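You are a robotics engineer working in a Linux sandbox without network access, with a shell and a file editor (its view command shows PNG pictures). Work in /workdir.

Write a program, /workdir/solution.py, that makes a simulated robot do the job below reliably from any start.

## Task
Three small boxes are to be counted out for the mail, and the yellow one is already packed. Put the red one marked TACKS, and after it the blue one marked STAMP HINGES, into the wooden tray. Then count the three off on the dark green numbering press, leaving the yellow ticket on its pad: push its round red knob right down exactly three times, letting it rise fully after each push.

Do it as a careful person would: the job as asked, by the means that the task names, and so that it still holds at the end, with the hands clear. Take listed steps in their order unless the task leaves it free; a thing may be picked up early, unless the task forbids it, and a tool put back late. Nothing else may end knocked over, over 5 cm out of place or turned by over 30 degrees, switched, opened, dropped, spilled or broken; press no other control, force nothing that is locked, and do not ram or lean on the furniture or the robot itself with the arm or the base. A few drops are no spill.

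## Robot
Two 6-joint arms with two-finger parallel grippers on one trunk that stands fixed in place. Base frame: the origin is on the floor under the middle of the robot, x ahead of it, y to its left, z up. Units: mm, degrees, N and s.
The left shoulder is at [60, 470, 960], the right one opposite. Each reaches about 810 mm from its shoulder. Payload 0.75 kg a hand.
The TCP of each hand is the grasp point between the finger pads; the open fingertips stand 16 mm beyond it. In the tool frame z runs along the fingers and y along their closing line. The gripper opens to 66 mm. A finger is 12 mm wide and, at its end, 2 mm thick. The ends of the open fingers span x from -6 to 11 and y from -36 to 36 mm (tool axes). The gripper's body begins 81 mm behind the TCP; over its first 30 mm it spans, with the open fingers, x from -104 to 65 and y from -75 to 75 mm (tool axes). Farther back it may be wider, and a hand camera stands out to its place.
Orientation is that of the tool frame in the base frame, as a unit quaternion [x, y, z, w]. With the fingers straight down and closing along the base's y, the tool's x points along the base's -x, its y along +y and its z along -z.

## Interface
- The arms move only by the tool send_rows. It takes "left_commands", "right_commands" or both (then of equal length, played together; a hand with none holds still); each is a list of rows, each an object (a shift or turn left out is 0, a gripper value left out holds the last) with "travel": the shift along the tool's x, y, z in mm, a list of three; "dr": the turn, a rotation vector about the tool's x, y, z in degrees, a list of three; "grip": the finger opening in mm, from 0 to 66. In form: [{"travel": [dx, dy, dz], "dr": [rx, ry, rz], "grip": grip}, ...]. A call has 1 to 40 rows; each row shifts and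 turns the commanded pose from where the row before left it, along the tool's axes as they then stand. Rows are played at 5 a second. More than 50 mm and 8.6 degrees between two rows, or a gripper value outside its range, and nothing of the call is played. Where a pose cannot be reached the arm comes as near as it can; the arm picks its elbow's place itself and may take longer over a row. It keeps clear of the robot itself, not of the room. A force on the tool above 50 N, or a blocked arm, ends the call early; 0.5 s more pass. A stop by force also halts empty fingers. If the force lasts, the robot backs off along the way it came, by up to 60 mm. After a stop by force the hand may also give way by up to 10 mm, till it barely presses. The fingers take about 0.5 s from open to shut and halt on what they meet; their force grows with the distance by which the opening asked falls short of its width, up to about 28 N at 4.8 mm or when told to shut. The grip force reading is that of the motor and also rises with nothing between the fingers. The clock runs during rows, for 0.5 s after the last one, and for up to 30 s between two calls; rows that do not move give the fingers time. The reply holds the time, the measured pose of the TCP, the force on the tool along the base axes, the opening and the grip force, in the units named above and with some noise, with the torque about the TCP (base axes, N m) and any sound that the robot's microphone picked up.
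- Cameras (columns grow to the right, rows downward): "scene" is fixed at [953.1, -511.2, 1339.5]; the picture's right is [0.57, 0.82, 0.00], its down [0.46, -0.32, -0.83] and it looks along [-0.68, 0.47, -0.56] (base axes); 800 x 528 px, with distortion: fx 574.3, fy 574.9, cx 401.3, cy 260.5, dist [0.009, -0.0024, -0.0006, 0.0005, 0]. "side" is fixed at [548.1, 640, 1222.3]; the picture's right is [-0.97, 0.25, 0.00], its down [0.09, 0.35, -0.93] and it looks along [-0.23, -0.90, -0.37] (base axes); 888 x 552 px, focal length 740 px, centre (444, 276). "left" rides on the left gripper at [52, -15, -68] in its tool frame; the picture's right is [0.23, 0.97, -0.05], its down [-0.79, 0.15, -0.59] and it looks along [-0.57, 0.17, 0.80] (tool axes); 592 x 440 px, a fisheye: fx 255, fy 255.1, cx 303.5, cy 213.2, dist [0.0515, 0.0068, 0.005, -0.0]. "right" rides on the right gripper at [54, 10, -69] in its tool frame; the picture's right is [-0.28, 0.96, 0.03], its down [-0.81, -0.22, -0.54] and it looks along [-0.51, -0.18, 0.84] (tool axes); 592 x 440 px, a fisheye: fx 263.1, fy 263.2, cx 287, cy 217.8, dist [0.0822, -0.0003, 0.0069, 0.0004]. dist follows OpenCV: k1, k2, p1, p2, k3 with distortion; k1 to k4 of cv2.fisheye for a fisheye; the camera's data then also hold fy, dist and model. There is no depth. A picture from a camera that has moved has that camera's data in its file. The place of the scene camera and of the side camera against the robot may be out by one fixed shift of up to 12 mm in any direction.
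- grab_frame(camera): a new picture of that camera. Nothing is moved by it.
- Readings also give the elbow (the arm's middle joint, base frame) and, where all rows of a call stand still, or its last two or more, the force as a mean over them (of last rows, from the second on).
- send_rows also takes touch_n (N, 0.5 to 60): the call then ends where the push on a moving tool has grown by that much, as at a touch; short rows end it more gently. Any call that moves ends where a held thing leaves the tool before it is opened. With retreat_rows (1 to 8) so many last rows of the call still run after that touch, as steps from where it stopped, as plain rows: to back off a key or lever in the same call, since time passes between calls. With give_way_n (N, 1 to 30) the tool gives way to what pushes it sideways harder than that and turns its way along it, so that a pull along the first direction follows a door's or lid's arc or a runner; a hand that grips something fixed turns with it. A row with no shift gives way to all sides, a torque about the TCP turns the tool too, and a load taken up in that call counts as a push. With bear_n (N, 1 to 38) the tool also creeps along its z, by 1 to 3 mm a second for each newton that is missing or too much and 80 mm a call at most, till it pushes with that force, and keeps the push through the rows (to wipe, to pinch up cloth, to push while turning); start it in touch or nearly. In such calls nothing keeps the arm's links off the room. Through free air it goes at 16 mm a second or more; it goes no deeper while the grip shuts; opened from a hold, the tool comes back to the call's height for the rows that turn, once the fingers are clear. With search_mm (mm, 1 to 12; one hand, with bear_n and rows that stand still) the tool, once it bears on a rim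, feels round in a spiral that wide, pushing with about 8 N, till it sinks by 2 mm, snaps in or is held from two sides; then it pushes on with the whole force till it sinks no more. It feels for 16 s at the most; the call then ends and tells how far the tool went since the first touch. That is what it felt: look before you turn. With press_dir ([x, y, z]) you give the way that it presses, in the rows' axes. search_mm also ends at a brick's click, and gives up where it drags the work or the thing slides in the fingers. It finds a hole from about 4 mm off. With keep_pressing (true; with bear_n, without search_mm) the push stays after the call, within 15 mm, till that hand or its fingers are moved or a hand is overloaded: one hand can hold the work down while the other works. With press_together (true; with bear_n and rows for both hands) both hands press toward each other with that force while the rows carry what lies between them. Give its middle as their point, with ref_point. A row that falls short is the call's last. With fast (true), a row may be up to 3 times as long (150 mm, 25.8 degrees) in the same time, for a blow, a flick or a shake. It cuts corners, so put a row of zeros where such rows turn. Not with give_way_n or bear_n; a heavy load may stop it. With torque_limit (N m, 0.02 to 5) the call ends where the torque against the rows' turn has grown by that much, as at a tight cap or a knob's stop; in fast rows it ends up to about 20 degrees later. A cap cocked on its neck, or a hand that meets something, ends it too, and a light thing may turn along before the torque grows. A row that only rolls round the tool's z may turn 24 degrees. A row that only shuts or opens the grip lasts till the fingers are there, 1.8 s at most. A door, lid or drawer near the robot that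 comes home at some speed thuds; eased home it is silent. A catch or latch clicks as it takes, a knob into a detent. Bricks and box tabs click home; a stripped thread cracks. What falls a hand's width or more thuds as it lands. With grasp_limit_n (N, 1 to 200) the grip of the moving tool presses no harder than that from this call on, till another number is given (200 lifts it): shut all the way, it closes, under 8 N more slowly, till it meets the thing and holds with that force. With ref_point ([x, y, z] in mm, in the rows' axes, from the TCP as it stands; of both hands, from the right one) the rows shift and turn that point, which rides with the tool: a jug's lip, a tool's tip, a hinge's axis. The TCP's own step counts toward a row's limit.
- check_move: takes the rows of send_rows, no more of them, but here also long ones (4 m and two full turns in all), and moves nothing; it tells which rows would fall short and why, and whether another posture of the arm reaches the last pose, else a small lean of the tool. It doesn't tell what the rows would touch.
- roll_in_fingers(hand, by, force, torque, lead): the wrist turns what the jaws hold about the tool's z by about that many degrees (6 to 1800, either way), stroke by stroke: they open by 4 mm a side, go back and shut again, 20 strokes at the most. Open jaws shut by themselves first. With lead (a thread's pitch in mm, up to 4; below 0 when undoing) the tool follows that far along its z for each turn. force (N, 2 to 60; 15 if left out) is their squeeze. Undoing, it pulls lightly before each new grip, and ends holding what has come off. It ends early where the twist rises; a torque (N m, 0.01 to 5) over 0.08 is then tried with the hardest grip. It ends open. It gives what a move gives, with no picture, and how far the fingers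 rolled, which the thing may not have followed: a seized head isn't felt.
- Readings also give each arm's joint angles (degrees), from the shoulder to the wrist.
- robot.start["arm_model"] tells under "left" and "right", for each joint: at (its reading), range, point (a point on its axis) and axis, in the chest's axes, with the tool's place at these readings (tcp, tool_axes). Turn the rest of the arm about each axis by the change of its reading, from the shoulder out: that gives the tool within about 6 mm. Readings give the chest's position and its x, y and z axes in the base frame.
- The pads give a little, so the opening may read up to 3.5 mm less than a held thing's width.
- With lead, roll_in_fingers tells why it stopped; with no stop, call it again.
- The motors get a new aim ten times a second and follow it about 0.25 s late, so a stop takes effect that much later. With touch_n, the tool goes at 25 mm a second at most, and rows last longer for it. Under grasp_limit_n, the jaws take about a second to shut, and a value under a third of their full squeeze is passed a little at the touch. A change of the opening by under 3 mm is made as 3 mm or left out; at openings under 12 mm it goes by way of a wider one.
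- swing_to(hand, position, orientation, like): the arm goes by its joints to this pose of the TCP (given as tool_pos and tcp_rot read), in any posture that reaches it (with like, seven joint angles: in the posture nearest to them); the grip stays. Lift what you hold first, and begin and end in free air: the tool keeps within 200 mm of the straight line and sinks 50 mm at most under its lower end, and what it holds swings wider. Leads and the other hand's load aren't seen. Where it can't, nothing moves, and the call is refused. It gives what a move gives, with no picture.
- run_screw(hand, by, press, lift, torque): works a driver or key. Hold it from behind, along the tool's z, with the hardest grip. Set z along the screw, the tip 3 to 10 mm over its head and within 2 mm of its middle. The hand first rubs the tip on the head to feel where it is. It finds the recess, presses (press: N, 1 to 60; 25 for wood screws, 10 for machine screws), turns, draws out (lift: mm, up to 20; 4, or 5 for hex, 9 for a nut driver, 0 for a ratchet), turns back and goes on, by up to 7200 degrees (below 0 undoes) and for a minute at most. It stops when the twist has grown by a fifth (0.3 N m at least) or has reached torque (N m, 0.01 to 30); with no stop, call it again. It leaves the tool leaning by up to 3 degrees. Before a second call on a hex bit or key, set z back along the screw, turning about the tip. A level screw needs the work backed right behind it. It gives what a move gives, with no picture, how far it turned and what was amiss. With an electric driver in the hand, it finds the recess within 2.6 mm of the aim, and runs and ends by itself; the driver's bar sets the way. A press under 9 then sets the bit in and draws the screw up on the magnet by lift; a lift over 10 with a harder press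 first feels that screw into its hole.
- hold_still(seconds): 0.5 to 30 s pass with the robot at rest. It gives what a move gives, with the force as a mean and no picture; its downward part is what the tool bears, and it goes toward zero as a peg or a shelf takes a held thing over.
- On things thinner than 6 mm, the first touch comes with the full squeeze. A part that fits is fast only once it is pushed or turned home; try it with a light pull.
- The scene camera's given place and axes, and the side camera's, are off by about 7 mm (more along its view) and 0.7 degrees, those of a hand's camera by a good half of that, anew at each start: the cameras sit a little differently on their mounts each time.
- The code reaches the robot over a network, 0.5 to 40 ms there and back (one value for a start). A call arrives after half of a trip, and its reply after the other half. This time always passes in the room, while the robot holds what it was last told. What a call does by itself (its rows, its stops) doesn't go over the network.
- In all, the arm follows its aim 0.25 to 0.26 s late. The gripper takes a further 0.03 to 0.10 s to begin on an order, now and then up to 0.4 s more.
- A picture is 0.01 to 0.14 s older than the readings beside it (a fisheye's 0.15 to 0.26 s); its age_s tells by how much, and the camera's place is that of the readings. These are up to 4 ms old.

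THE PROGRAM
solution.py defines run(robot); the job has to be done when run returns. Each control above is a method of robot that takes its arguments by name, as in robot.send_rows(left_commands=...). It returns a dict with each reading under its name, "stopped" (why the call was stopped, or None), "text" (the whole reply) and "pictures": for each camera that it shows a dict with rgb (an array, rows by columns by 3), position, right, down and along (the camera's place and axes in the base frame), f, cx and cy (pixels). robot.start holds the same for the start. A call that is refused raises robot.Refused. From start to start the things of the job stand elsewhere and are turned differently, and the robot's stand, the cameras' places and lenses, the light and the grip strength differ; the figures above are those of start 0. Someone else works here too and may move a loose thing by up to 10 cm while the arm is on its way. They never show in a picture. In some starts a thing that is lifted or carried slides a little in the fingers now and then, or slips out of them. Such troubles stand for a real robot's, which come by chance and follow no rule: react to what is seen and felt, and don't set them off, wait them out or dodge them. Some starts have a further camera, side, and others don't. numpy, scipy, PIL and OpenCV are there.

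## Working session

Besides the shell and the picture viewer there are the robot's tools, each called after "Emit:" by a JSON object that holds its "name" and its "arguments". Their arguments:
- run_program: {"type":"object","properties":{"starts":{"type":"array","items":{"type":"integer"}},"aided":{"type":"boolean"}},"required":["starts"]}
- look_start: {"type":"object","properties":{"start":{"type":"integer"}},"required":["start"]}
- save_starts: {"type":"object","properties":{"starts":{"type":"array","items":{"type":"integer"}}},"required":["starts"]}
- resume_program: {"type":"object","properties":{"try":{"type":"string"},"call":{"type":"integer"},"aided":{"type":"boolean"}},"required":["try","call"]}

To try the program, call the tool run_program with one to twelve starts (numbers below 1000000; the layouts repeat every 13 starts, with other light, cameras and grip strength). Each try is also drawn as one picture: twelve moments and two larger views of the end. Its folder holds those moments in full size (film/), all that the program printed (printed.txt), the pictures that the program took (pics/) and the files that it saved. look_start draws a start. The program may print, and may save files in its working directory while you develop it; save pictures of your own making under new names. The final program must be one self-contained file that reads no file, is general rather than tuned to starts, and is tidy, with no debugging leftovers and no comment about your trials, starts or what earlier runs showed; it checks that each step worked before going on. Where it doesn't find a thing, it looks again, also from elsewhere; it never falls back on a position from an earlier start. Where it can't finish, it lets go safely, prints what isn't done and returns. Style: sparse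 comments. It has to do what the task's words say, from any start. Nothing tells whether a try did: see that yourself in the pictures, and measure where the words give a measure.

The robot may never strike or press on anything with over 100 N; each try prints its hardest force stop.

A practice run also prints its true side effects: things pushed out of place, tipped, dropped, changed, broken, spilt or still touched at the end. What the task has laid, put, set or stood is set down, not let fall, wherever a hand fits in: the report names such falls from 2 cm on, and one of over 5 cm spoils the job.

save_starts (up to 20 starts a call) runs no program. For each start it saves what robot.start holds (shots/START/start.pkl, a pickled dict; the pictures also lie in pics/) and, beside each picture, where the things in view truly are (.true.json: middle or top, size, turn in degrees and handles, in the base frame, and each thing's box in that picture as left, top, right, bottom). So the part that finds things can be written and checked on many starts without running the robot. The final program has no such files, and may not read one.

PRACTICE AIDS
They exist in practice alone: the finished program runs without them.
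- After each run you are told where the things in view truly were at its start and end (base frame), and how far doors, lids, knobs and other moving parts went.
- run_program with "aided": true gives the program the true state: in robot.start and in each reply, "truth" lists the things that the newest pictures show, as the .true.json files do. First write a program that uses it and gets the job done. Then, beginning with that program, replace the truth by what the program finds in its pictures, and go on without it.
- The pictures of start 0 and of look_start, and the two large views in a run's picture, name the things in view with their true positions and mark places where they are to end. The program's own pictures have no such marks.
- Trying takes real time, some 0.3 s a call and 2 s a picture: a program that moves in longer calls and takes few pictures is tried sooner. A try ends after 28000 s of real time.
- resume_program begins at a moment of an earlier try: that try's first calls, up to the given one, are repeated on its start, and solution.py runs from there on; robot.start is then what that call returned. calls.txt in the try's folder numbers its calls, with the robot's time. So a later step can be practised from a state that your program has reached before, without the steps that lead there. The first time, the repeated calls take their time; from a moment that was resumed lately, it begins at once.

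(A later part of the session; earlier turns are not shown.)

```bash
cd /workdir && wc -l src/*.py && cat src/c_job.py
```

```text
  415 src/a_vision.py
  243 src/b_arm.py
  620 src/c_job.py
   57 src/z_debug.py
 1335 total


# ---------------------------------------------------------------- planning

PAD = np.array([3.0, 0.0, 6.0])  # middle of the part of the pads that holds a box
PAD_DEPTH = 13.0
GRIP_FORCE = 16.0
GRASPS = np.array(list(itertools.product((0.0, 180.0), range(-30, 31, 5), range(-20, 21, 2))))
GRASP_ROTATIONS = np.array([pointing(*grasp) for grasp in GRASPS])


def clearance(points, tray, others, within):
    """Least distance of each set of points from other boxes and from the tray's walls, within them or without."""
    edge = outside(tray.to_local(points), TRAY.size)
    room = -edge - TRAY_WALL if within else edge
    for other in others:
        room = np.minimum(room, outside(other.to_local(points), other.kind.size))
    return room.min(-1)


def slots_in(tray, contents, kind):
    """Places and yaws for a box in the tray, each with a cost for tight room and for lying askew."""
    xs, ys, yaws = np.meshgrid(np.arange(-64, 65, 8.0), np.arange(-96, 97, 8.0), np.arange(0, 360, 15.0))
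    spots = tray.to_base(np.c_[xs.ravel(), ys.ravel(), np.full(xs.size, TRAY_FLOOR)])
    yaws = yaws.ravel() + tray.yaw
    room = clearance(spots[:, None] + handled_footprint(kind) @ turn("z", -yaws[:, None]), tray, contents, True)
    cost = crowding(room) + 0.5 * abs(np.sin(2 * np.radians(yaws - tray.yaw)))
    if not np.any(room > 3):
        raise Setback("no room is left in the tray")
    return spots[room > 3], yaws[room > 3], cost[room > 3]


def finger_footprint(kind):
    return footprint([24, kind.size[1] + 20, 0])


def handled_footprint(kind):
    return np.r_[footprint(kind.size), finger_footprint(kind)]


def crowding(room):
    return (np.maximum(34 - room, 0) / 7) ** 2


def slot_strain(arm, spots, yaws, pitch):
    return arm.strain(spots + 85 * UP, turn("z", yaws[:, None]) @ pointing(0, pitch))


def choose_slot(arm, tray, contents, kind, pitch, leave_room):
    """With `leave_room`, a place stays free that the next box reaches without passing over this one."""
    spots, yaws, cost = slots_in(tray, contents, kind)
    total = cost + slot_strain(arm, spots, yaws, pitch)
    shortlist = np.argsort(total)[:900:3]
    if leave_room:
        inward = -0.02 * np.sign(arm.shoulder[1]) * spots[:, 1]
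        later = cost + inward + np.min([slot_strain(arm, spots, yaws, p) + (p / 15) ** 2 for p in (0, 10, 20, 30)], 0)
        others = np.argsort(later)[:1500]
        points = spots[others, None] + handled_footprint(kind) @ turn("z", -yaws[others, None])
        for i in shortlist:
            room = outside(Thing(kind, spots[i], yaws[i]).to_local(points), kind.size).min(1)
            total[i] += (later[others] + crowding(room)).min() - inward[i]
    best = shortlist[total[shortlist].argmin()]
    return spots[best], yaws[best]


def grasp_pose(box, rot):
    return box.top - PAD_DEPTH * UP - rot @ PAD


def grasp_strains(arm, box):
    """The cost of each of GRASPS at a box."""
    rots = turn("z", box.yaw) @ GRASP_ROTATIONS
    return arm.strain(grasp_pose(box, rots) + 60 * UP, rots) + (GRASPS[:, 1] / 15) ** 2 + (GRASPS[:, 2] / 4) ** 2


def choose_grasp(arm, box, tray, contents):
    """Yaw, pitch and roll of a grasp that is in reach both at the box and in the tray."""
    spots, yaws, cost = slots_in(tray, contents, box.kind)
    placing = {pitch: (cost + slot_strain(arm, spots, yaws, pitch)).min() for pitch in set(GRASPS[:, 1])}
    return GRASPS[np.argmin(grasp_strains(arm, box) + [placing[pitch] for pitch in GRASPS[:, 1]])] + [box.yaw, 0, 0]


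def room_around(box, local, tray, others):
    return clearance(box.to_base(local), tray, others, outside(tray.to_local(box.pos), TRAY.size) < -TRAY_WALL / 2)


def fallen_middle(box, side):
    """Where a tipped box, with its label on this side, lies once it is toppled label up (in its own axes)."""
    return np.array([0, -side * (box.kind.size[1] + box.kind.size[2]) / 2, 0])


def plan_nudge(arm, box, label_side, tray, others):
    """Start and stroke of the shut fingertips for a box that is tipped, too far off or hemmed in; else None."""
    length, width, height = size = box.kind.size
    axes = turn("z", box.yaw)
    body, fingers = footprint(size), finger_footprint(box.kind)
    if box.tipped and room_around(box, footprint([length, height, 0]) + fallen_middle(box, label_side), tray, others) > 5:
        return box.to_base([0, -3 * label_side, height - 10]), axes @ [0, -45 * label_side, 0]
    if grasp_strains(arm, box).min() > 45:
        radial = unit((box.pos - arm.shoulder) * [1, 1, 0]) @ axes
        back = np.sign(radial) * (abs(radial) == abs(radial).max())
        pull = -unit(back + radial)
        way = max(d for d in range(30, 91, 10) if d == 30 or room_around(box, body + d * pull, tray, others) > 16)
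        start = back * size / 2 + radial * 17 / (radial @ back) + (height - 12) * UP
        return box.to_base(start), axes @ pull * (way + 10)
    if room_around(box, fingers, tray, others) < 2 and box.top[2] < tray.top[2] + 30:
        def start(end, side):
            return np.array([end * (length / 2 + 15), side * (width / 2 - 10), height - 15])

        def room(corner):
            end, side = corner
            after = replace(box, pos=box.to_base([-45 * end, -10 * side, 0]), yaw=box.yaw + 20 * end * side)
            return min(2 * room_around(box, start(end, side)[None], tray, others) - 12,
                       room_around(after, fingers, tray, others), room_around(after, body, tray, others) + 10)

        end, side = max(itertools.product((1, -1), repeat=2), key=room)
        if room((end, side)) > -8:
            return box.to_base(start(end, side)), axes @ [-60 * end, 0, 0]
    return None


def knob_path(knob, depth):
    """Where the knob's top is once it has sunk by `depth`; above it the path runs on as a slope."""
    advance = np.sqrt(LEVER @ LEVER - (LEVER[1] - np.clip(depth, 0, 21)) ** 2) - LEVER[0] + 0.4 * min(depth, 0)
    return knob.to_base([-advance, 0, -depth])


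class Stroke:
    """One push of the knob with shut fingers, which start above it on its path.

    The press stands loose, so the fingertips follow the lever's arc, and the command is
    set off sideways by as much as the soft arm gives under the push."""

    def __init__(self, arm, knob):
        self.arm = arm
        self.knob = replace(knob, pos=knob.pos + 3 * UP)  # the flat fingertips meet its slanting top early
        self.felt = False
        give = arm.compliance() @ turn("z", knob.yaw) @ [-0.12, 0, -1]
        self.drift = give / -give[2] + UP
        self.free_offset = arm.aim - arm.tip
        self.deepest = -np.inf
        self.bottomed = False

    @property
    def depth(self):
        return self.knob.pos[2] - self.arm.tip[2]

    @property
    def stray(self):
        return knob_path(self.knob, self.depth) - self.arm.tip

    @property
    def squeeze(self):
        return (self.arm.tip + self.free_offset - self.arm.aim)[2]

    def step(self, down, last_travel):
        """Lowers the command by `down`; returns how far the fingertips sank."""
        arm, before = self.arm, self.depth
        travel = np.clip(last_travel / down, 0, 1) * down
        if down > 0 and before < -10:
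            self.free_offset = arm.aim - arm.tip
        aim = knob_path(self.knob, before + travel) + self.free_offset
        if before >= -10:
            easing = unit(arm.force * [1, 1, 0]) * np.clip((np.linalg.norm(arm.force) - 38) / 2, 0, 3)
            aim += max(self.squeeze + down - travel, 0) * self.drift + easing + 0.7 * np.clip(self.stray, -8, 8)
        if down < 0:
            aim += turn("z", self.knob.yaw) @ [4.0, 0, 0]  # the joints' friction turns round
        arm.move(np.r_[aim[:2], arm.aim[2] - down], step=8)
        self.deepest = max(self.deepest, self.depth)
        return self.depth - before

    def push(self):
        """Goes down until the lever is at its stop: it has sunk its way and more push moves it no farther."""
        arm, travel, moving_thrust = self.arm, 5.0, 0.0
        for _ in range(60):
            down = 3.0 if np.linalg.norm(arm.force) > 40 else 5.0
            travel = self.step(down, down if self.depth < -10 else travel)
            stalled = travel < 0.1 * down
            if not stalled:
                if self.depth < -10:
                    arm.sinking_forces.append(arm.force[2])
                moving_thrust = max(moving_thrust, arm.thrust)
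            if not self.felt and arm.thrust > TOUCH_FORCE and self.depth < 3:
                self.knob, self.felt, self.deepest = replace(self.knob, pos=arm.tip), True, 0.0
            if self.depth > 32 or (self.depth > -10 and flat(self.stray) > 20):
                raise Setback("the fingers came off the knob")
            at_limit = np.linalg.norm(arm.force) > 43
            firm = arm.thrust > moving_thrust + TOUCH_FORCE
            if stalled and ((firm and self.depth > 14) or (at_limit and self.depth > 17)):
                self.bottomed = True
                return
            if stalled and firm and at_limit:
                break
        raise Setback("the knob does not go down")

    def release(self):
        travel = 0.0
        for _ in range(25):
            if self.depth < -4:
                return
            travel = self.step(-10.0, travel)


# ---------------------------------------------------------------- the job

class Job:
    def __init__(self, robot):
        self.rig = Rig(robot)
        self.desk = USUAL_DESK
        self.views = [self.rig.view(name, picture) for name, picture in robot.start["pictures"].items()]
        self.tray = None
        self.tray_marks = {}
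        self.contents = {}
        self.upset = set()  # boxes that may no longer lie label up
        self.packed = []
        self.pushes = 0

    def other(self, arm):
        return next(a for a in self.rig.arms.values() if a is not arm)

    def nearest_arm(self, *points):
        arm = min(self.rig.arms.values(), key=lambda a: max(flat(p - a.shoulder) for p in points))
        self.park(self.other(arm))
        return arm

    def park(self, arm):
        pos = np.array([arm.shoulder[0] + 240, 0.85 * arm.shoulder[1], self.desk + 330])
        if np.linalg.norm(arm.aim - pos) > 30:
            arm.travel(pos, pointing(bearing(pos - arm.shoulder)), self.desk + 260)

    def look_from_above(self, arm, target, distance):
        pos, rot = arm.viewpoint(target, distance)
        arm.travel(pos, rot, min(pos[2], self.desk + 200))
        return self.rig.look(arm.side)

    def survey(self, search, what):
        """Roughly finds a thing in all cameras, looking again from other places if need be."""
        stations = [None, None, (450, -300), (450, 250), (480, -30), (620, -330), (620, 250)]
        for station in stations:
            if station is not None:
                target = np.r_[station, self.desk]
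                self.views = [self.look_from_above(self.nearest_arm(target), target, 400)]
                self.views += [self.rig.look(name) for name in self.rig.fixed]
            elif not self.views:
                self.views = [self.rig.look(name) for name in self.rig.fixed + list(self.rig.arms)]
            found = consensus([thing for view in self.views for thing in search(view)])
            if found:
                return found
            self.views = []
        raise Setback(f"{what} is not to be seen")

    def find_boxes(self, view, name, near=None, radius=0.0):
        """Label up as a rule; on other faces too where that finds nothing good."""
        found = candidates(view, BOXES[name][0], self.desk, near, radius)
        if name in self.upset and not best_of(found, 0.9):
            found += [replace(t, score=0.95 * t.score) for kind in BOXES[name][1:]
                      for t in candidates(view, kind, self.desk, near, radius)]
        return found

    def find_knobs(self, view, near=None, radius=0.0):
        """Knobs that stand over one end of a ticket, which also tells the lever's direction."""
        found = []
        for ticket in candidates(view, TICKET, self.desk + TICKET_HEIGHT, near, radius)[:2]:
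            for end in (1, -1) if ticket.score > 0.45 else ():
                spot = ticket.to_base([end * KNOB_BEHIND_TICKET, 0, KNOB_HEIGHT - TICKET_HEIGHT])
                spot = view.tilted(spot, ticket.tilt)
                yaw = ticket.yaw + 90 * (1 - end)
                found += [replace(knob, score=0.7 * knob.score + 0.3 * ticket.score)
                          for knob in candidates(view, KNOB, spot[2], spot, 30, [yaw])[:1]]
        return found

    # ------------------------------------------------------------ the tray

    def move_tray_record(self, tray):
        spin = wrap(tray.yaw - self.tray.yaw, 180)
        tray = replace(tray, yaw=self.tray.yaw + spin)
        self.contents = {name: replace(t, pos=tray.to_base(self.tray.to_local(t.pos)), yaw=t.yaw + spin)
                         for name, t in self.contents.items()}
        self.tray = tray

    def inspect_tray(self, arm):
        """Measures the tray and what lies in it with the hand's camera; what is hidden stays on record."""
        for attempt in range(5):
            view = self.look_from_above(arm, self.tray.pos, 350 + 15 * attempt)
            tray = best_of(candidates(view, TRAY, self.desk, self.tray.pos, 140), 0.55)
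            if tray is None:
                self.views = []
                self.move_tray_record(self.survey(lambda v: candidates(v, TRAY, self.desk), "the tray"))
                continue
            centred = flat(tray.pos - self.tray.pos) < 50
            self.move_tray_record(tray)
            if centred:
                break
        else:
            raise Setback("the tray cannot be made out")
        view = view.levelled(tray.tilt)
        found = {name: self.find_boxes(view, name, tray.pos, 140) for name in BOXES}
        found["yellow"] = candidates(view, YELLOW_BOX, tray.pos[2] + TRAY_FLOOR, tray.pos, 140, height_doubt=2.0)
        for name, things in found.items():
            box = best_of([t for t in things if outside(tray.to_local(t.pos), TRAY.size) < 0],
                          0.4 if name == "yellow" else 0.65)
            if box:
                self.contents[name] = box
        self.tray_marks = {name: best_of(candidates(self.rig.look(name), TRAY, self.desk, tray.pos, 60), 0.55)
                           for name in self.rig.fixed}

    def follow_tray(self):
        """Tells by the fixed cameras whether the tray has been moved, and if so moves its record along."""
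        for name, mark in self.tray_marks.items():
            if mark is None:
                continue
            view = self.rig.look(name)
            stayed = refine(view, mark, 0.1)
            now = best_of([stayed] + candidates(view, TRAY, mark.pos[2], mark.pos, 130, height_doubt=0.1), 0.55)
            if now is None:
                continue
            spin = wrap(now.yaw - mark.yaw, 180)
            if now.score < stayed.score + 0.08 or (flat(now.pos - mark.pos) < 8 and abs(spin) < 4):
                return False
            self.move_tray_record(replace(now, pos=self.tray.pos + now.pos - mark.pos, yaw=self.tray.yaw + spin))
            self.tray_marks = {name: now}
            return True
        return False

    def contents_but(self, name):
        return [box for key, box in self.contents.items() if key != name]

    def lies_in_tray(self, name):
        """Whether the box is inside the walls and rests on no other box."""
        box = self.contents.get(name)
        return (box is not None and overhang(box, self.tray) < 2
                and all(gap_between(box, other) > 0 for other in self.contents_but(name)))

    # ------------------------------------------------------------ the boxes

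    def hover_over(self, arm, name, box):
        """Brings the hand over the box and confirms it there; returns it with the grasp for it."""
        for _ in range(4):
            grasp = choose_grasp(arm, box, self.tray, self.contents_but(name))
            _, rot = arm.within_reach(box.top + 110 * UP, pointing(*grasp))
            arm.travel(box.top - rot @ [0, 0, 125], rot, box.top[2] + 120)
            seen = best_of(self.find_boxes(self.rig.look(arm.side), name, box.pos, 140), 0.7)
            if seen is None:
                raise Setback("it is not where it was seen")
            steady = flat(seen.pos - box.pos) < 40 and abs(wrap(seen.yaw - box.yaw, 180)) < 20
            if steady and seen.kind.size[2] == box.kind.size[2]:
                return seen, grasp
            box = seen
        raise Setback("it keeps changing its place")

    def neighbours(self, name, box):
        """The other boxes that stand as high as this one."""
        loose = [best_of(self.find_boxes(box.view, key, box.pos, 110), 0.7)
                 for key in BOXES if key != name and key not in self.contents]
        return [t for t in loose + self.contents_but(name) if t and t.top[2] > box.top[2] - 22]

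    def sight_box(self, arm, box):
        found = candidates(self.rig.look(arm.side), box.kind, box.pos[2], box.pos, 30,
                           box.yaw + np.arange(-12, 13, 6.0), 15.0)
        seen = best_of(found, 0.65)
        if seen is None or flat(seen.pos - box.pos) > 25:
            raise Setback("it is no longer under the hand")
        return seen

    def label_side(self, arm, name, box):
        """On which side of a tipped box, along its own y, the label is; 0 if it is not tipped."""
        if not box.tipped:
            return 0
        hover, rot, shares = arm.aim, arm.aim_rot, {1: 0.04, -1: 0.04}
        for side in shares:
            arm.move(*arm.within_reach(hover + turn("z", box.yaw) @ [0, 85 * side, 0], rot))
            seen = best_of(candidates(self.rig.look(arm.side), box.kind, box.pos[2], box.pos, 30, [box.yaw]), 0.5)
            if seen and side * seen.to_local(seen.view.pos)[1] > 50:
                colours = face_colours(seen, box.kind.size * [0, side / 2, 0.5], 1)
                if len(colours) > 300:
                    shares[side] = lettered_share(colours, BOXES[name][0])
        arm.move(hover, rot)
        return max(shares, key=shares.get)

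    def nudge(self, arm, box, start, stroke):
        """Brings the shut fingertips down at `start`, or onto what is there, and draws them lightly along."""
        rot = arm.fingertip_pose(start + 30 * UP)
        arm.move(box.top - rot @ [0, 0, 105], rot)
        seen = self.sight_box(arm, box)
        start = start + seen.pos - box.pos
        arm.grip(0)
        target = start - rot @ FINGERTIP
        arm.move(target + 55 * UP, step=20)
        arm.settle(target, (4, 4, np.inf), tries=2)
        arm.sink_to(target[2] + 35)
        arm.feel_down_to(target)
        begin = arm.tip
        for _ in range(int(flat(stroke) / 6) + 4):
            if (arm.tip - begin) @ unit(stroke) > flat(stroke) - 3:
                break
            lift = arm.thrust - 4 if arm.thrust > 4 else max(arm.thrust - 4, start[2] - arm.tip[2])
            tip = arm.aim + arm.aim_rot @ FINGERTIP + 6 * unit(stroke) + UP * np.clip(lift, -4, 6)
            rot = arm.fingertip_pose(arm.tip + 30 * UP)
            arm.move(tip - rot @ FINGERTIP, rot)
        self.let_go(arm)

    def line_up(self, arm, box, grasp):
        """Centres the open fingers just above the box, by the hand's own camera."""
        yaw, pitch, roll = grasp
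        for attempt in range(6):
            yaw += wrap(box.yaw - yaw, 180)
            rot = pointing(yaw, pitch, roll)
            target = grasp_pose(box, rot) + UP * (46 + 0.6 * abs(roll))
            miss = rot.T @ ((target - arm.pos) * [1, 1, 0])
            skew = wrap(bearing(rot[:, 1]) - bearing(arm.rot[:, 1]))
            if attempt and abs(miss[0]) < 6 and abs(miss[1]) < 1 + attempt and abs(skew) < 2 + attempt:
                return box
            if attempt == 0:
                arm.move(target, rot, step=25)
            elif abs(skew) > 1.5:
                arm.move(arm.aim, turn("z", skew) @ arm.aim_rot)
            arm.settle(target, (2, 2, 20))
            box = self.sight_box(arm, box)
        raise Setback("the fingers do not line up with it")

    def take(self, arm, box):
        """Straddles the box and grips it."""
        arm.sink_to(min(arm.pos[2] - 6, grasp_pose(box, arm.rot)[2] + 45))
        arm.feel_down_to(grasp_pose(box, arm.rot))
        if arm.pos[2] > grasp_pose(box, arm.rot)[2] + 9:
            raise Setback("a finger met something on the way down")
        arm.grip(0, grasp_limit_n=GRIP_FORCE)
        if abs(arm.width - box.kind.size[1] + 1) > 6:
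            raise Setback("the fingers did not close on it")
        arm.load = (box.to_base(box.kind.points * [1.1, 1.1, 1]) - arm.pos) @ arm.rot

    def set_down(self, arm, name, box, pitch, label_side):
        """Carries the gripped box low over the rim and lets go once the tray's floor bears it.

        A tipped box is given room beside it to be toppled into."""
        unturn = turn("z", 90 - bearing(arm.rot[:, 1]))
        hold, plot = unturn @ (arm.pos - box.pos) * [1, 0, 1], box.kind
        if box.tipped:
            length, width, height = box.kind.size
            plot = replace(plot, points=cuboid(length, width + height, height))
            hold += unturn @ turn("z", box.yaw) @ [0, label_side * height / 2, 0]
        self.contents.pop(name, None)
        tallest = max([TRAY.size[2]] + [t.kind.size[2] + TRAY_FLOOR for t in self.contents.values()])
        blocked = []
        for _ in range(6):
            arm.rise_to(max(self.desk + tallest, box.pos[2]) + hold[2] + 20, step=15)
            self.follow_tray()
            spot, yaw = choose_slot(arm, self.tray, self.contents_but(name) + blocked, plot, pitch,
                                    len(self.packed) + 1 < len(BOXES) and not box.tipped)
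            target = np.r_[spot[:2], self.desk + TRAY_FLOOR] + turn("z", yaw) @ hold
            arm.move(np.r_[target[:2], arm.aim[2]], pointing(yaw, pitch), step=22)
            if not arm.holding:
                raise Setback("it slipped out")
            if self.follow_tray():
                continue
            height = arm.lower_until_touch(target[2])
            if not arm.holding:
                raise Setback("it slipped out")
            if height < 20:
                self.let_go(arm)
                return
            blocked.append(Thing(replace(plot, points=cuboid(1, 1, 1)), spot, yaw))
        raise Setback("it does not come down on the tray's floor")

    def let_go(self, arm):
        """Takes the push off the hand, opens it where it may hold something, and lifts it clear."""
        if arm.thrust > 2:
            arm.move(arm.aim + UP * arm.thrust * arm.compliance()[2, 2])
        if arm.width > 25:
            arm.grip(OPEN)
        arm.load = None
        arm.rise_to(max(self.desk + 95, min(arm.pos[2] + 40, self.desk + 140)), step=18)
        if arm.width < OPEN - 3:
            arm.grip(OPEN)

    def recover(self, arm):
        """Sets down whatever is still held, opens the fingers and lifts the hand."""
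        for attempt in range(3):
            try:
                if arm.holding and attempt == 0:
                    arm.lower_until_touch(self.desk + 25)
                self.let_go(arm)
                return
            except Setback as setback:
                print(f"while letting go: {setback}")

    def pack(self, name):
        nudges = 0
        for attempt in range(12):
            arm = None
            try:
                if self.tray is None:
                    self.tray = self.survey(lambda v: candidates(v, TRAY, self.desk), "the tray")
                box = self.survey(lambda v: self.find_boxes(v, name), "it")
                arm = self.nearest_arm(box.pos, (box.pos + 3 * self.tray.pos) / 4)
                self.views = []
                if name in self.upset or not self.tray_marks:
                    self.inspect_tray(arm)
                box, grasp = self.hover_over(arm, name, box)
                side = self.label_side(arm, name, box)
                plan = plan_nudge(arm, box, side, self.tray, self.neighbours(name, box))
                if plan and nudges < 2 + attempt / 3:
                    nudges += 1
                    self.upset.add(name)
                    self.nudge(arm, box, *plan)
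                    continue
                box = self.line_up(arm, box, grasp)
                if name not in self.upset:
                    self.desk = box.pos[2]
                self.upset.add(name)
                self.take(arm, box)
                self.set_down(arm, name, box, grasp[1], side)
                if not box.tipped:
                    self.upset.remove(name)
                self.inspect_tray(arm)
                if box.tipped or not self.lies_in_tray(name):
                    self.upset.add(name)
                    raise Setback("it does not lie flat in the tray")
                break
            except Setback as setback:
                print(f"{name} box: {setback}")
                if arm is not None:
                    self.recover(arm)
                if attempt:
                    self.upset.add(name)
        if self.lies_in_tray(name):
            self.packed.append(name)
        return name in self.packed

    # ------------------------------------------------------------ the press

    def approach_knob(self, arm, knob):
        """Confirms the press from above and brings the shut fingers over its knob."""
        for _ in range(3):
            middle = knob.to_base([-25, 0, -80])
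            seen = best_of(self.find_knobs(self.look_from_above(arm, middle, 270), middle, 140), 0.6)
            if seen is None:
                raise Setback("the press is not where it was seen")
            steady, knob = flat(seen.pos - knob.pos) < 50, seen
            if steady:
                break
        rot = arm.fingertip_pose(knob_path(knob, -40))
        arm.grip(0)
        arm.move(knob_path(knob, -70) - rot @ FINGERTIP, rot)
        return self.sight_knob(arm, knob)

    def sight_knob(self, arm, knob):
        found = candidates(self.rig.look(arm.side), KNOB, knob.pos[2], knob.pos, 35, [knob.yaw], 15.0)
        seen = best_of(found, 0.55)
        if seen is None:
            raise Setback("the knob is no longer under the hand")
        return seen

    def aim_at_knob(self, arm, knob):
        """Brings the fingertips to the head of the knob's path."""
        for _ in range(4):
            arm.move(knob_path(knob, -40) - arm.rot @ FINGERTIP, step=15)
            seen = self.sight_knob(arm, knob)
            if flat(seen.pos - knob.pos) < 8:
                return seen
            knob = seen
        raise Setback("the fingers do not line up with the knob")

    def push_knob(self, arm, knob):
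        stroke = Stroke(arm, knob)
        try:
            stroke.push()
        finally:
            # A push that was cut short at full depth has counted on the press all the same.
            self.pushes += stroke.bottomed or (stroke.felt and stroke.deepest > 16)
        stroke.release()
        arm.rise_to(arm.pos[2] + stroke.depth + 35)
        for _ in range(4):
            risen = self.sight_knob(arm, knob)
            if risen.pos[2] > knob.pos[2] - 7:
                return risen
            self.rig.wait(2)
        raise Setback("the knob has not risen")

    def count_off(self, times):
        for _ in range(7):
            arm = None
            try:
                knob = self.survey(self.find_knobs, "the press")
                arm = self.nearest_arm(knob.pos)
                knob = self.approach_knob(arm, knob)
                while self.pushes < times:
                    knob = self.push_knob(arm, self.aim_at_knob(arm, knob))
            except Setback as setback:
                print(f"press: {setback}")
                self.views = []
            if arm is not None:
                self.clear_press(arm)
            if self.pushes >= times:
                return

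    def clear_press(self, arm):
        try:
            arm.rise_to(self.desk + KNOB_HEIGHT + 60)
            arm.grip(OPEN)
        except Setback as setback:
            print(f"while leaving the press: {setback}")

    def withdraw(self):
        for arm in self.rig.arms.values():
            try:
                self.park(arm)
            except Setback as setback:
                print(f"while withdrawing: {setback}")


def run(robot):
    job = Job(robot)
    if all(job.pack(name) for name in BOXES):
        job.count_off(3)
    job.withdraw()
    undone = [f"the {name} box is not in the tray" for name in BOXES if name not in job.packed]
    if job.pushes < 3:
        undone.append(f"the knob was pushed {job.pushes} of 3 times")
    print("Not done: " + "; ".join(undone) if undone else "Done: both boxes packed and the knob pushed three times.")
```

```bash
cd /workdir && cat src/b_arm.py && cat src/z_debug.py && cat build.sh && cat dev/x_drop.py
```

```text
# ---------------------------------------------------------------- arms

SAG = 4.0
TOUCH_FORCE = 6.0


class Setback(Exception):
    """A step did not work out; it may be tried again."""


def pointing(yaw, pitch=0.0, roll=0.0):
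    """Fingers down and closing across `yaw`; pitch leans them toward it, roll to its left."""
    return turn("z", yaw) @ turn("x", roll) @ turn("y", 180 - pitch)


class Arm:
    def __init__(self, rig, side):
        self.rig, self.side = rig, side
        model = rig.robot.start["arm_model"][side]
        joints = np.array(model["point"])
        self.shoulder = joints[1] + rig.readings["chest position"]
        self.hand_length = np.linalg.norm(joints[5] - model["tcp"])
        self.span = np.linalg.norm(joints[3] - joints[1]) + np.linalg.norm(joints[5] - joints[3])
        self.aim, self.aim_rot = self.pos, self.rot
        self.mount, self.mount_quality = np.zeros(3), 0.5
        self.load = None
        self.sinking_forces = [5.0]

    @property
    def pos(self):
        return np.array(self.rig.readings[self.side + "_tool_pos"])

    @property
    def rot(self):
        return Rotation.from_quat(self.rig.readings[self.side + "_tcp_rot"]).as_matrix()

    @property
    def width(self):
        return self.rig.readings[self.side + "_grip_width"]

    @property
    def force(self):
        return np.array(self.rig.readings[self.side + "_force"])

    @property
    def elbow(self):
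        return np.array(self.rig.readings[self.side + "_elbow"])

    @property
    def wrist(self):
        return self.pos - self.hand_length * self.rot[:, 2]

    @property
    def tip(self):
        return self.pos + self.rot @ FINGERTIP

    @property
    def thrust(self):
        """How hard the tool bears down, beyond the friction that it reads when it sinks freely."""
        return self.force[2] - np.median(self.sinking_forces[-5:])

    @property
    def holding(self):
        return self.load is not None and self.width > 25

    def spare_reach(self, pos, rot):
        return self.span - np.linalg.norm(pos - self.hand_length * rot[..., 2] - self.shoulder, axis=-1)

    def strain(self, pos, rot):
        """Cost of poses: a stretched arm reads false forces, and the wrist's roll is limited."""
        offset, spare = pos - self.shoulder, self.spare_reach(pos, rot)
        twist = abs(wrap(np.degrees(np.arctan2(-rot[..., 1, 0], -rot[..., 0, 0])
                                    - np.arctan2(offset[..., 1], offset[..., 0]))))
        return ((np.maximum(90 - spare, 0) / 30) ** 2 + (np.maximum(42 - spare, 0) / 5) ** 2
                + (twist / 90) ** 2 + (np.maximum(twist - 130, 0) / 5) ** 2)

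    def compliance(self):
        """The fingertips' give in mm per N, from the joints' springs (N m per radian)."""
        across = unit(np.cross(UP, self.wrist - self.shoulder))
        springs = ((UP, self.shoulder, 150), (across, self.shoulder, 230), (across, self.elbow, 300),
                   (unit(self.wrist - self.elbow), self.wrist, 150), (across, self.wrist, 150))
        sweeps = [np.cross(axis, self.tip - point) / np.sqrt(1000 * k) for axis, point, k in springs]
        return sum(np.outer(s, s) for s in sweeps)

    def hulls(self):
        """Convex point sets that cover the fingers and their load, and those that cover the rest."""
        near = list(finger_hulls(self.width)) + ([] if self.load is None else [self.load])
        body = np.r_[cuboid(170, 150, 40) + [-20, 0, -121], cuboid(80, 80, 0) - UP * self.hand_length]
        link = cuboid(60, 60, 60) - 30 * UP
        far = [body @ self.rot.T + self.pos, np.r_[link + self.wrist, link + self.elbow],
               np.r_[link + self.elbow, link + self.shoulder]]
        return [points @ self.rot.T + self.pos for points in near], far

    def lean_and_yaw(self, pos, rot):
        axis = np.cross(-UP, rot[:, 2])
        lean = unit(axis) * np.degrees(np.arctan2(np.linalg.norm(axis), -rot[2, 2]))
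        upright = Rotation.from_rotvec(-lean, degrees=True).apply(-rot[:, 0])
        radial = bearing(pos - self.shoulder)
        return np.r_[lean[:2], radial + wrap(bearing(upright) - radial)]

    def move(self, pos, rot=None, step=35.0):
        """Commands a straight line, `step` mm a row, rolling the wrist the way that has no stop."""
        rot = self.aim_rot if rot is None else rot
        start, end = self.lean_and_yaw(self.aim, self.aim_rot), self.lean_and_yaw(pos, rot)
        count = int(max(np.linalg.norm(pos - self.aim) / step, np.linalg.norm(end - start) / 7)) + 1
        frames = [Rotation.from_rotvec([x, y, 0], degrees=True) * Rotation.from_matrix(pointing(yaw))
                  for x, y, yaw in np.linspace(start, end, count + 1)]
        rows = [{"travel": a.inv().apply((pos - self.aim) / count).tolist(),
                 "dr": (a.inv() * b).as_rotvec(degrees=True).tolist()} for a, b in zip(frames, frames[1:])]
        self.aim, self.aim_rot = np.array(pos, float), rot
        for first in range(0, count, 40):
            self.send(rows[first:first + 40])

    def send(self, rows, **options):
        try:
            reply = self.rig.robot.send_rows(**{self.side + "_commands": rows}, **options)
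        except self.rig.robot.Refused as refusal:
            self.rebase()
            raise Setback(f"a move was refused: {refusal}") from refusal
        self.rig.readings = reply
        if reply["stopped"] or "out of reach" in reply["text"]:
            self.rebase()
        if reply["stopped"]:
            self.rig.wait(1.0)
            raise Setback(reply["stopped"])

    def rebase(self):
        """Works out the command anew after a move was cut short; the joints' springs keep their load."""
        self.aim, self.aim_rot = self.pos + UP * (SAG - self.compliance()[2, 2] * self.force[2]), self.rot

    def grip(self, width, **options):
        self.send([{"grip": float(width)}, {"grip": float(width)}], **options)

    def settle(self, pos, slack, tries=4):
        """Moves the command on until the soft joints have brought the tool to `pos`."""
        for _ in range(tries):
            miss = pos - self.pos
            if np.all(abs(miss) < slack):
                return
            self.move(self.aim + np.clip(miss * (abs(miss) > np.divide(slack, 3)), -15, 15), step=10)

    def rise_to(self, z, step=30.0):
        if self.pos[2] < z:
            self.move(np.r_[self.aim[:2], max(z + 12, self.aim[2])], step=step)
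        for _ in range(2):
            if self.pos[2] < z - 3:
                self.move(self.aim + UP * min(z - self.pos[2], 20), step=step)

    def sink_to(self, z):
        """Comes down through free air, and notes the friction that shows in the force meanwhile."""
        for _ in range(8):
            self.move(self.aim - UP * np.clip(self.pos[2] - z, 6, 25), step=13)
            if self.pos[2] < z + 3:
                self.sinking_forces.append(self.force[2])
                return
        raise Setback("the hand does not come down")

    def travel(self, pos, rot, clear):
        """Goes to a pose with the level part of the way at the height `clear` or above."""
        if self.pos[2] < clear - 25:
            self.move(*self.within_reach(np.r_[self.aim[:2], clear], self.aim_rot))
        if pos[2] < clear - 25:
            self.move(*self.within_reach(np.r_[pos[:2], clear], rot))
        self.move(pos, rot)

    def within_reach(self, pos, rot):
        """The pose, with the fingers leaning away from the shoulder as far as the reach asks."""
        axis = unit(np.cross(pos - self.shoulder, UP))
        for lean in range(0, 46, 3):
            leaning = Rotation.from_rotvec(axis * lean, degrees=True).as_matrix() @ rot
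            if self.spare_reach(pos, leaning) > 45:
                break
        return pos, leaning

    def viewpoint(self, target, distance):
        """A pose from which the hand's camera has the target clear of the fingers."""
        seen = np.array([52 - 0.25 * distance, 0, distance - 68])
        radial = bearing(target - self.shoulder)
        poses = [(target - pointing(radial, lean) @ seen, pointing(radial, lean), lean) for lean in range(0, 46, 3)]
        return min(poses, key=lambda p: self.strain(p[0], p[1]) + (p[2] / 15) ** 2)[:2]

    def fingertip_pose(self, point):
        """An orientation in which shut fingers reach the point without stretching the arm."""
        options = [pointing(bearing(point - self.shoulder), lean) for lean in range(0, 49)]
        return min(options, key=lambda rot: self.strain(point, rot) + 35 * (1 + rot[2, 2]))

    def feel_down_to(self, target):
        """Sinks in short steps to the target, or until something bears the tool."""
        for _ in range(12):
            miss = target - self.pos
            if miss[2] > -2.5 or self.thrust > TOUCH_FORCE:
                return
            self.move(self.aim + np.r_[0.7 * miss[:2], max(miss[2], -11)], step=10)

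    def lower_until_touch(self, expected):
        """Sinks until something bears the tool; returns how far above `expected` that was."""
        for _ in range(40):
            if self.thrust > TOUCH_FORCE:
                return self.pos[2] - expected
            height = self.pos[2] - expected
            if height < -25:
                break
            self.move(self.aim - UP * (10.0 if height > 14 else 4.0), step=6)
            if height > 40 and self.pos[2] - expected < height - 8:
                self.sinking_forces.append(self.force[2])
        raise Setback("nothing was felt underneath")


class Rig:
    """The robot's arms and cameras."""

    def __init__(self, robot):
        self.robot = robot
        self.readings = robot.start
        self.arms = {side: Arm(self, side) for side in ("left", "right")}
        self.fixed = [name for name in ("scene", "side") if name in robot.start["pictures"]]

    def wait(self, seconds):
        self.readings = self.robot.hold_still(seconds=seconds)

    def look(self, camera):
        if camera in self.arms:
            self.wait(0.5)  # pictures are older than the readings
        return self.view(camera, self.robot.grab_frame(camera=camera)["pictures"][camera])

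    def view(self, camera, picture):
        view = View(picture)
        arm = self.arms.get(camera)
        if arm is None:
            hulls = [hull for a in self.arms.values() for group in a.hulls() for hull in group]
        else:
            if arm.mount_quality < 0.93 and arm.width > OPEN - 3:
                shift, quality = mount_shift(view, -np.sqrt(view.rgb[..., 0]), arm.pos, arm.rot, arm.width)
                if quality > arm.mount_quality:
                    arm.mount, arm.mount_quality = shift, quality
            view.pos = view.pos + arm.rot @ arm.mount
            view.pivot, view.tilt_doubt = arm.pos, 3.0
            hulls = arm.hulls()[0]
        for hull in hulls:
            view.hide_behind(hull)
        return view


# ---- development wrapper
import pickle as _pk, time as _tm, traceback as _tb, builtins as _bi
_LOG=[]; _TXT=[]
np.set_printoptions(precision=1,suppress=True,linewidth=200)
def _say(*a): _TXT.append(' '.join(str(x) for x in a))
def print(*a): _say('PRINT',*a); _bi.print(*a)
def _f(x):
    if isinstance(x,Thing): return f'<{x.pos} yaw {x.yaw:.1f} s {x.score:.2f} tilt {x.tilt} h {x.kind.size[2]:.0f} pic {getattr(x.view,"n",None)}>'
    if isinstance(x,(tuple,list)): return '('+','.join(_f(y) for y in x)+')'
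    if isinstance(x,(float,np.floating)): return f'{x:.1f}'
    return str(x)
def _trace(cls,name,extra=None):
    fn=getattr(cls,name) if cls else globals()[name]
    def w(*a,**k):
        r=fn(*a,**k); _say('#',name,_f(r),extra(*a) if extra else ''); return r
    setattr(cls,name,w) if cls else globals().__setitem__(name,w)
for _n in 'survey hover_over sight_box take follow_tray sight_knob'.split(): _trace(Job,_n)
_trace(Job,'inspect_tray',lambda j,*a:_f(j.tray)+str({k:_f(v) for k,v in j.contents.items()})+str({k:_f(v) for k,v in j.tray_marks.items()}))
_trace(Arm,'lower_until_touch');_trace(None,'choose_slot');_trace(None,'mount_shift')
_trace(Stroke,'step',lambda s,*a:f'depth {s.depth:.1f} sq {s.squeeze:.1f} stray {-s.stray[:2]} F {s.arm.force}')
_trace(Stroke,'push',lambda s,*a:f'depth {s.depth:.1f} sq {s.squeeze:.1f} F {np.linalg.norm(s.arm.force):.0f} seen {s.k0} felt {s.knob.pos if s.felt else None} load {s.arm.thrust:.0f} free 0')
_si=Stroke.__init__
def _i(s,a,k): _si(s,a,k); s.k0=s.knob.pos
Stroke.__init__=_i
_trace(None,'plan_nudge');_trace(Job,'nudge');_trace(Job,'label_side')
_view=Rig.view
def _v(self,camera,picture):
    v=_view(self,camera,picture); v.n=len(_LOG); a=self.arms.get(camera)
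    p=dict(picture); p['rgb']=cv2.imencode('.png',p['rgb'])[1]
    _LOG.append(dict(cam=camera,pic=p,pos=v.pos,pivot=v.pivot,doubt=v.tilt_doubt,blockers=v.blockers,truth=self.robot.truth,load=a.load if a else None,read={k:x for k,x in self.readings.items() if k!='pictures'}))
    _say('pic',v.n,camera,[(b['centre'],b['yaw'],b['tilt']) for b in self.robot.truth or [] if b['name']=='supply box'][:2] if a and a.side=='right' else ''); return v
Rig.view=_v
_send=Arm.send
def _s(self,rows,**k):
    try: _send(self,rows,**k)
    finally:
        r=self.rig.readings
        ex={k:v for k,v in r.items() if not k.startswith(('left_','right_','chest')) and 'joints allow' not in k and k not in('stops so far','text','time_s','truth','pictures') and v}
        kn=[(t['now'],t['pivot']) for t in r.get('truth',[]) if 'knob' in t['name']] if self.side=='left' else ''
        _say('  mv',self.side[0],r['time_s'],len(rows),self.pos,'err',self.pos-self.aim,'F',self.force,'res',self.pos-self.aim-self.compliance()@self.force,'g',self.width,'spare %.0f'%(self.span-np.linalg.norm(self.wrist-self.shoulder)),kn,ex or '')
Arm.send=_s
class _Proxy:
    def __init__(s,r): s._r=r; s.truth=r.start.get('truth'); s.start=r.start; s.Refused=r.Refused
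    def __getattr__(s,n):
        def f(**k):
            r=getattr(s._r,n)(**k); s.truth=r.get('truth'); return r
        return f
_run=run
def run(robot):
    t=_tm.process_time()
    try: _run(_Proxy(robot))
    except Exception: _say(_tb.format_exc()); raise
    finally:
        _say('cpu',_tm.process_time()-t)
        open('trace.txt','w').write('\n'.join(_TXT)+'\n'); _pk.dump(_LOG,open('log.pkl','wb'))
#!/bin/bash
cd /workdir; cat src/a_vision.py src/b_arm.py src/c_job.py > dev/sol.py
if [ "$1" = final ]; then cp dev/sol.py solution.py; else cat dev/sol.py src/z_debug.py $2 > solution.py; fi
python3 -c "import solution"; rm -rf __pycache__


# dev: let the first carry of each box go somewhere over the rim
_mv=Arm.move; _sd=Job.set_down; _st={'n':set(),'go':None}
def _sd2(self,arm,name,box,*a):
    if name not in _st['n']: _st['n'].add(name); _st['go']=self
    return _sd(self,arm,name,box,*a)
def _mv2(self,pos,rot=None,step=35.):
    j=_st['go']
    if j is not None and step==22:
        _st['go']=None; rng=np.random.default_rng(int(abs(self.pos[0])*10))
        want=rng.uniform(-30,24); a=self.aim
        f=min(np.linspace(0,1,100),key=lambda f:abs(outside(j.tray.to_local(a+f*(pos-a)),TRAY.size)-want))
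        x,y,yaw=self.lean_and_yaw(a,self.aim_rot)*(1-f)+f*self.lean_and_yaw(pos,rot)
        _mv(self,a+f*(pos-a),Rotation.from_rotvec([x,y,0],degrees=True).as_matrix()@pointing(yaw),step)
        self.grip(OPEN); self.load=None; raise Setback('TEST DROP %.0f'%want)
    return _mv(self,pos,rot,step)
Job.set_down=_sd2; Arm.move=_mv2
```

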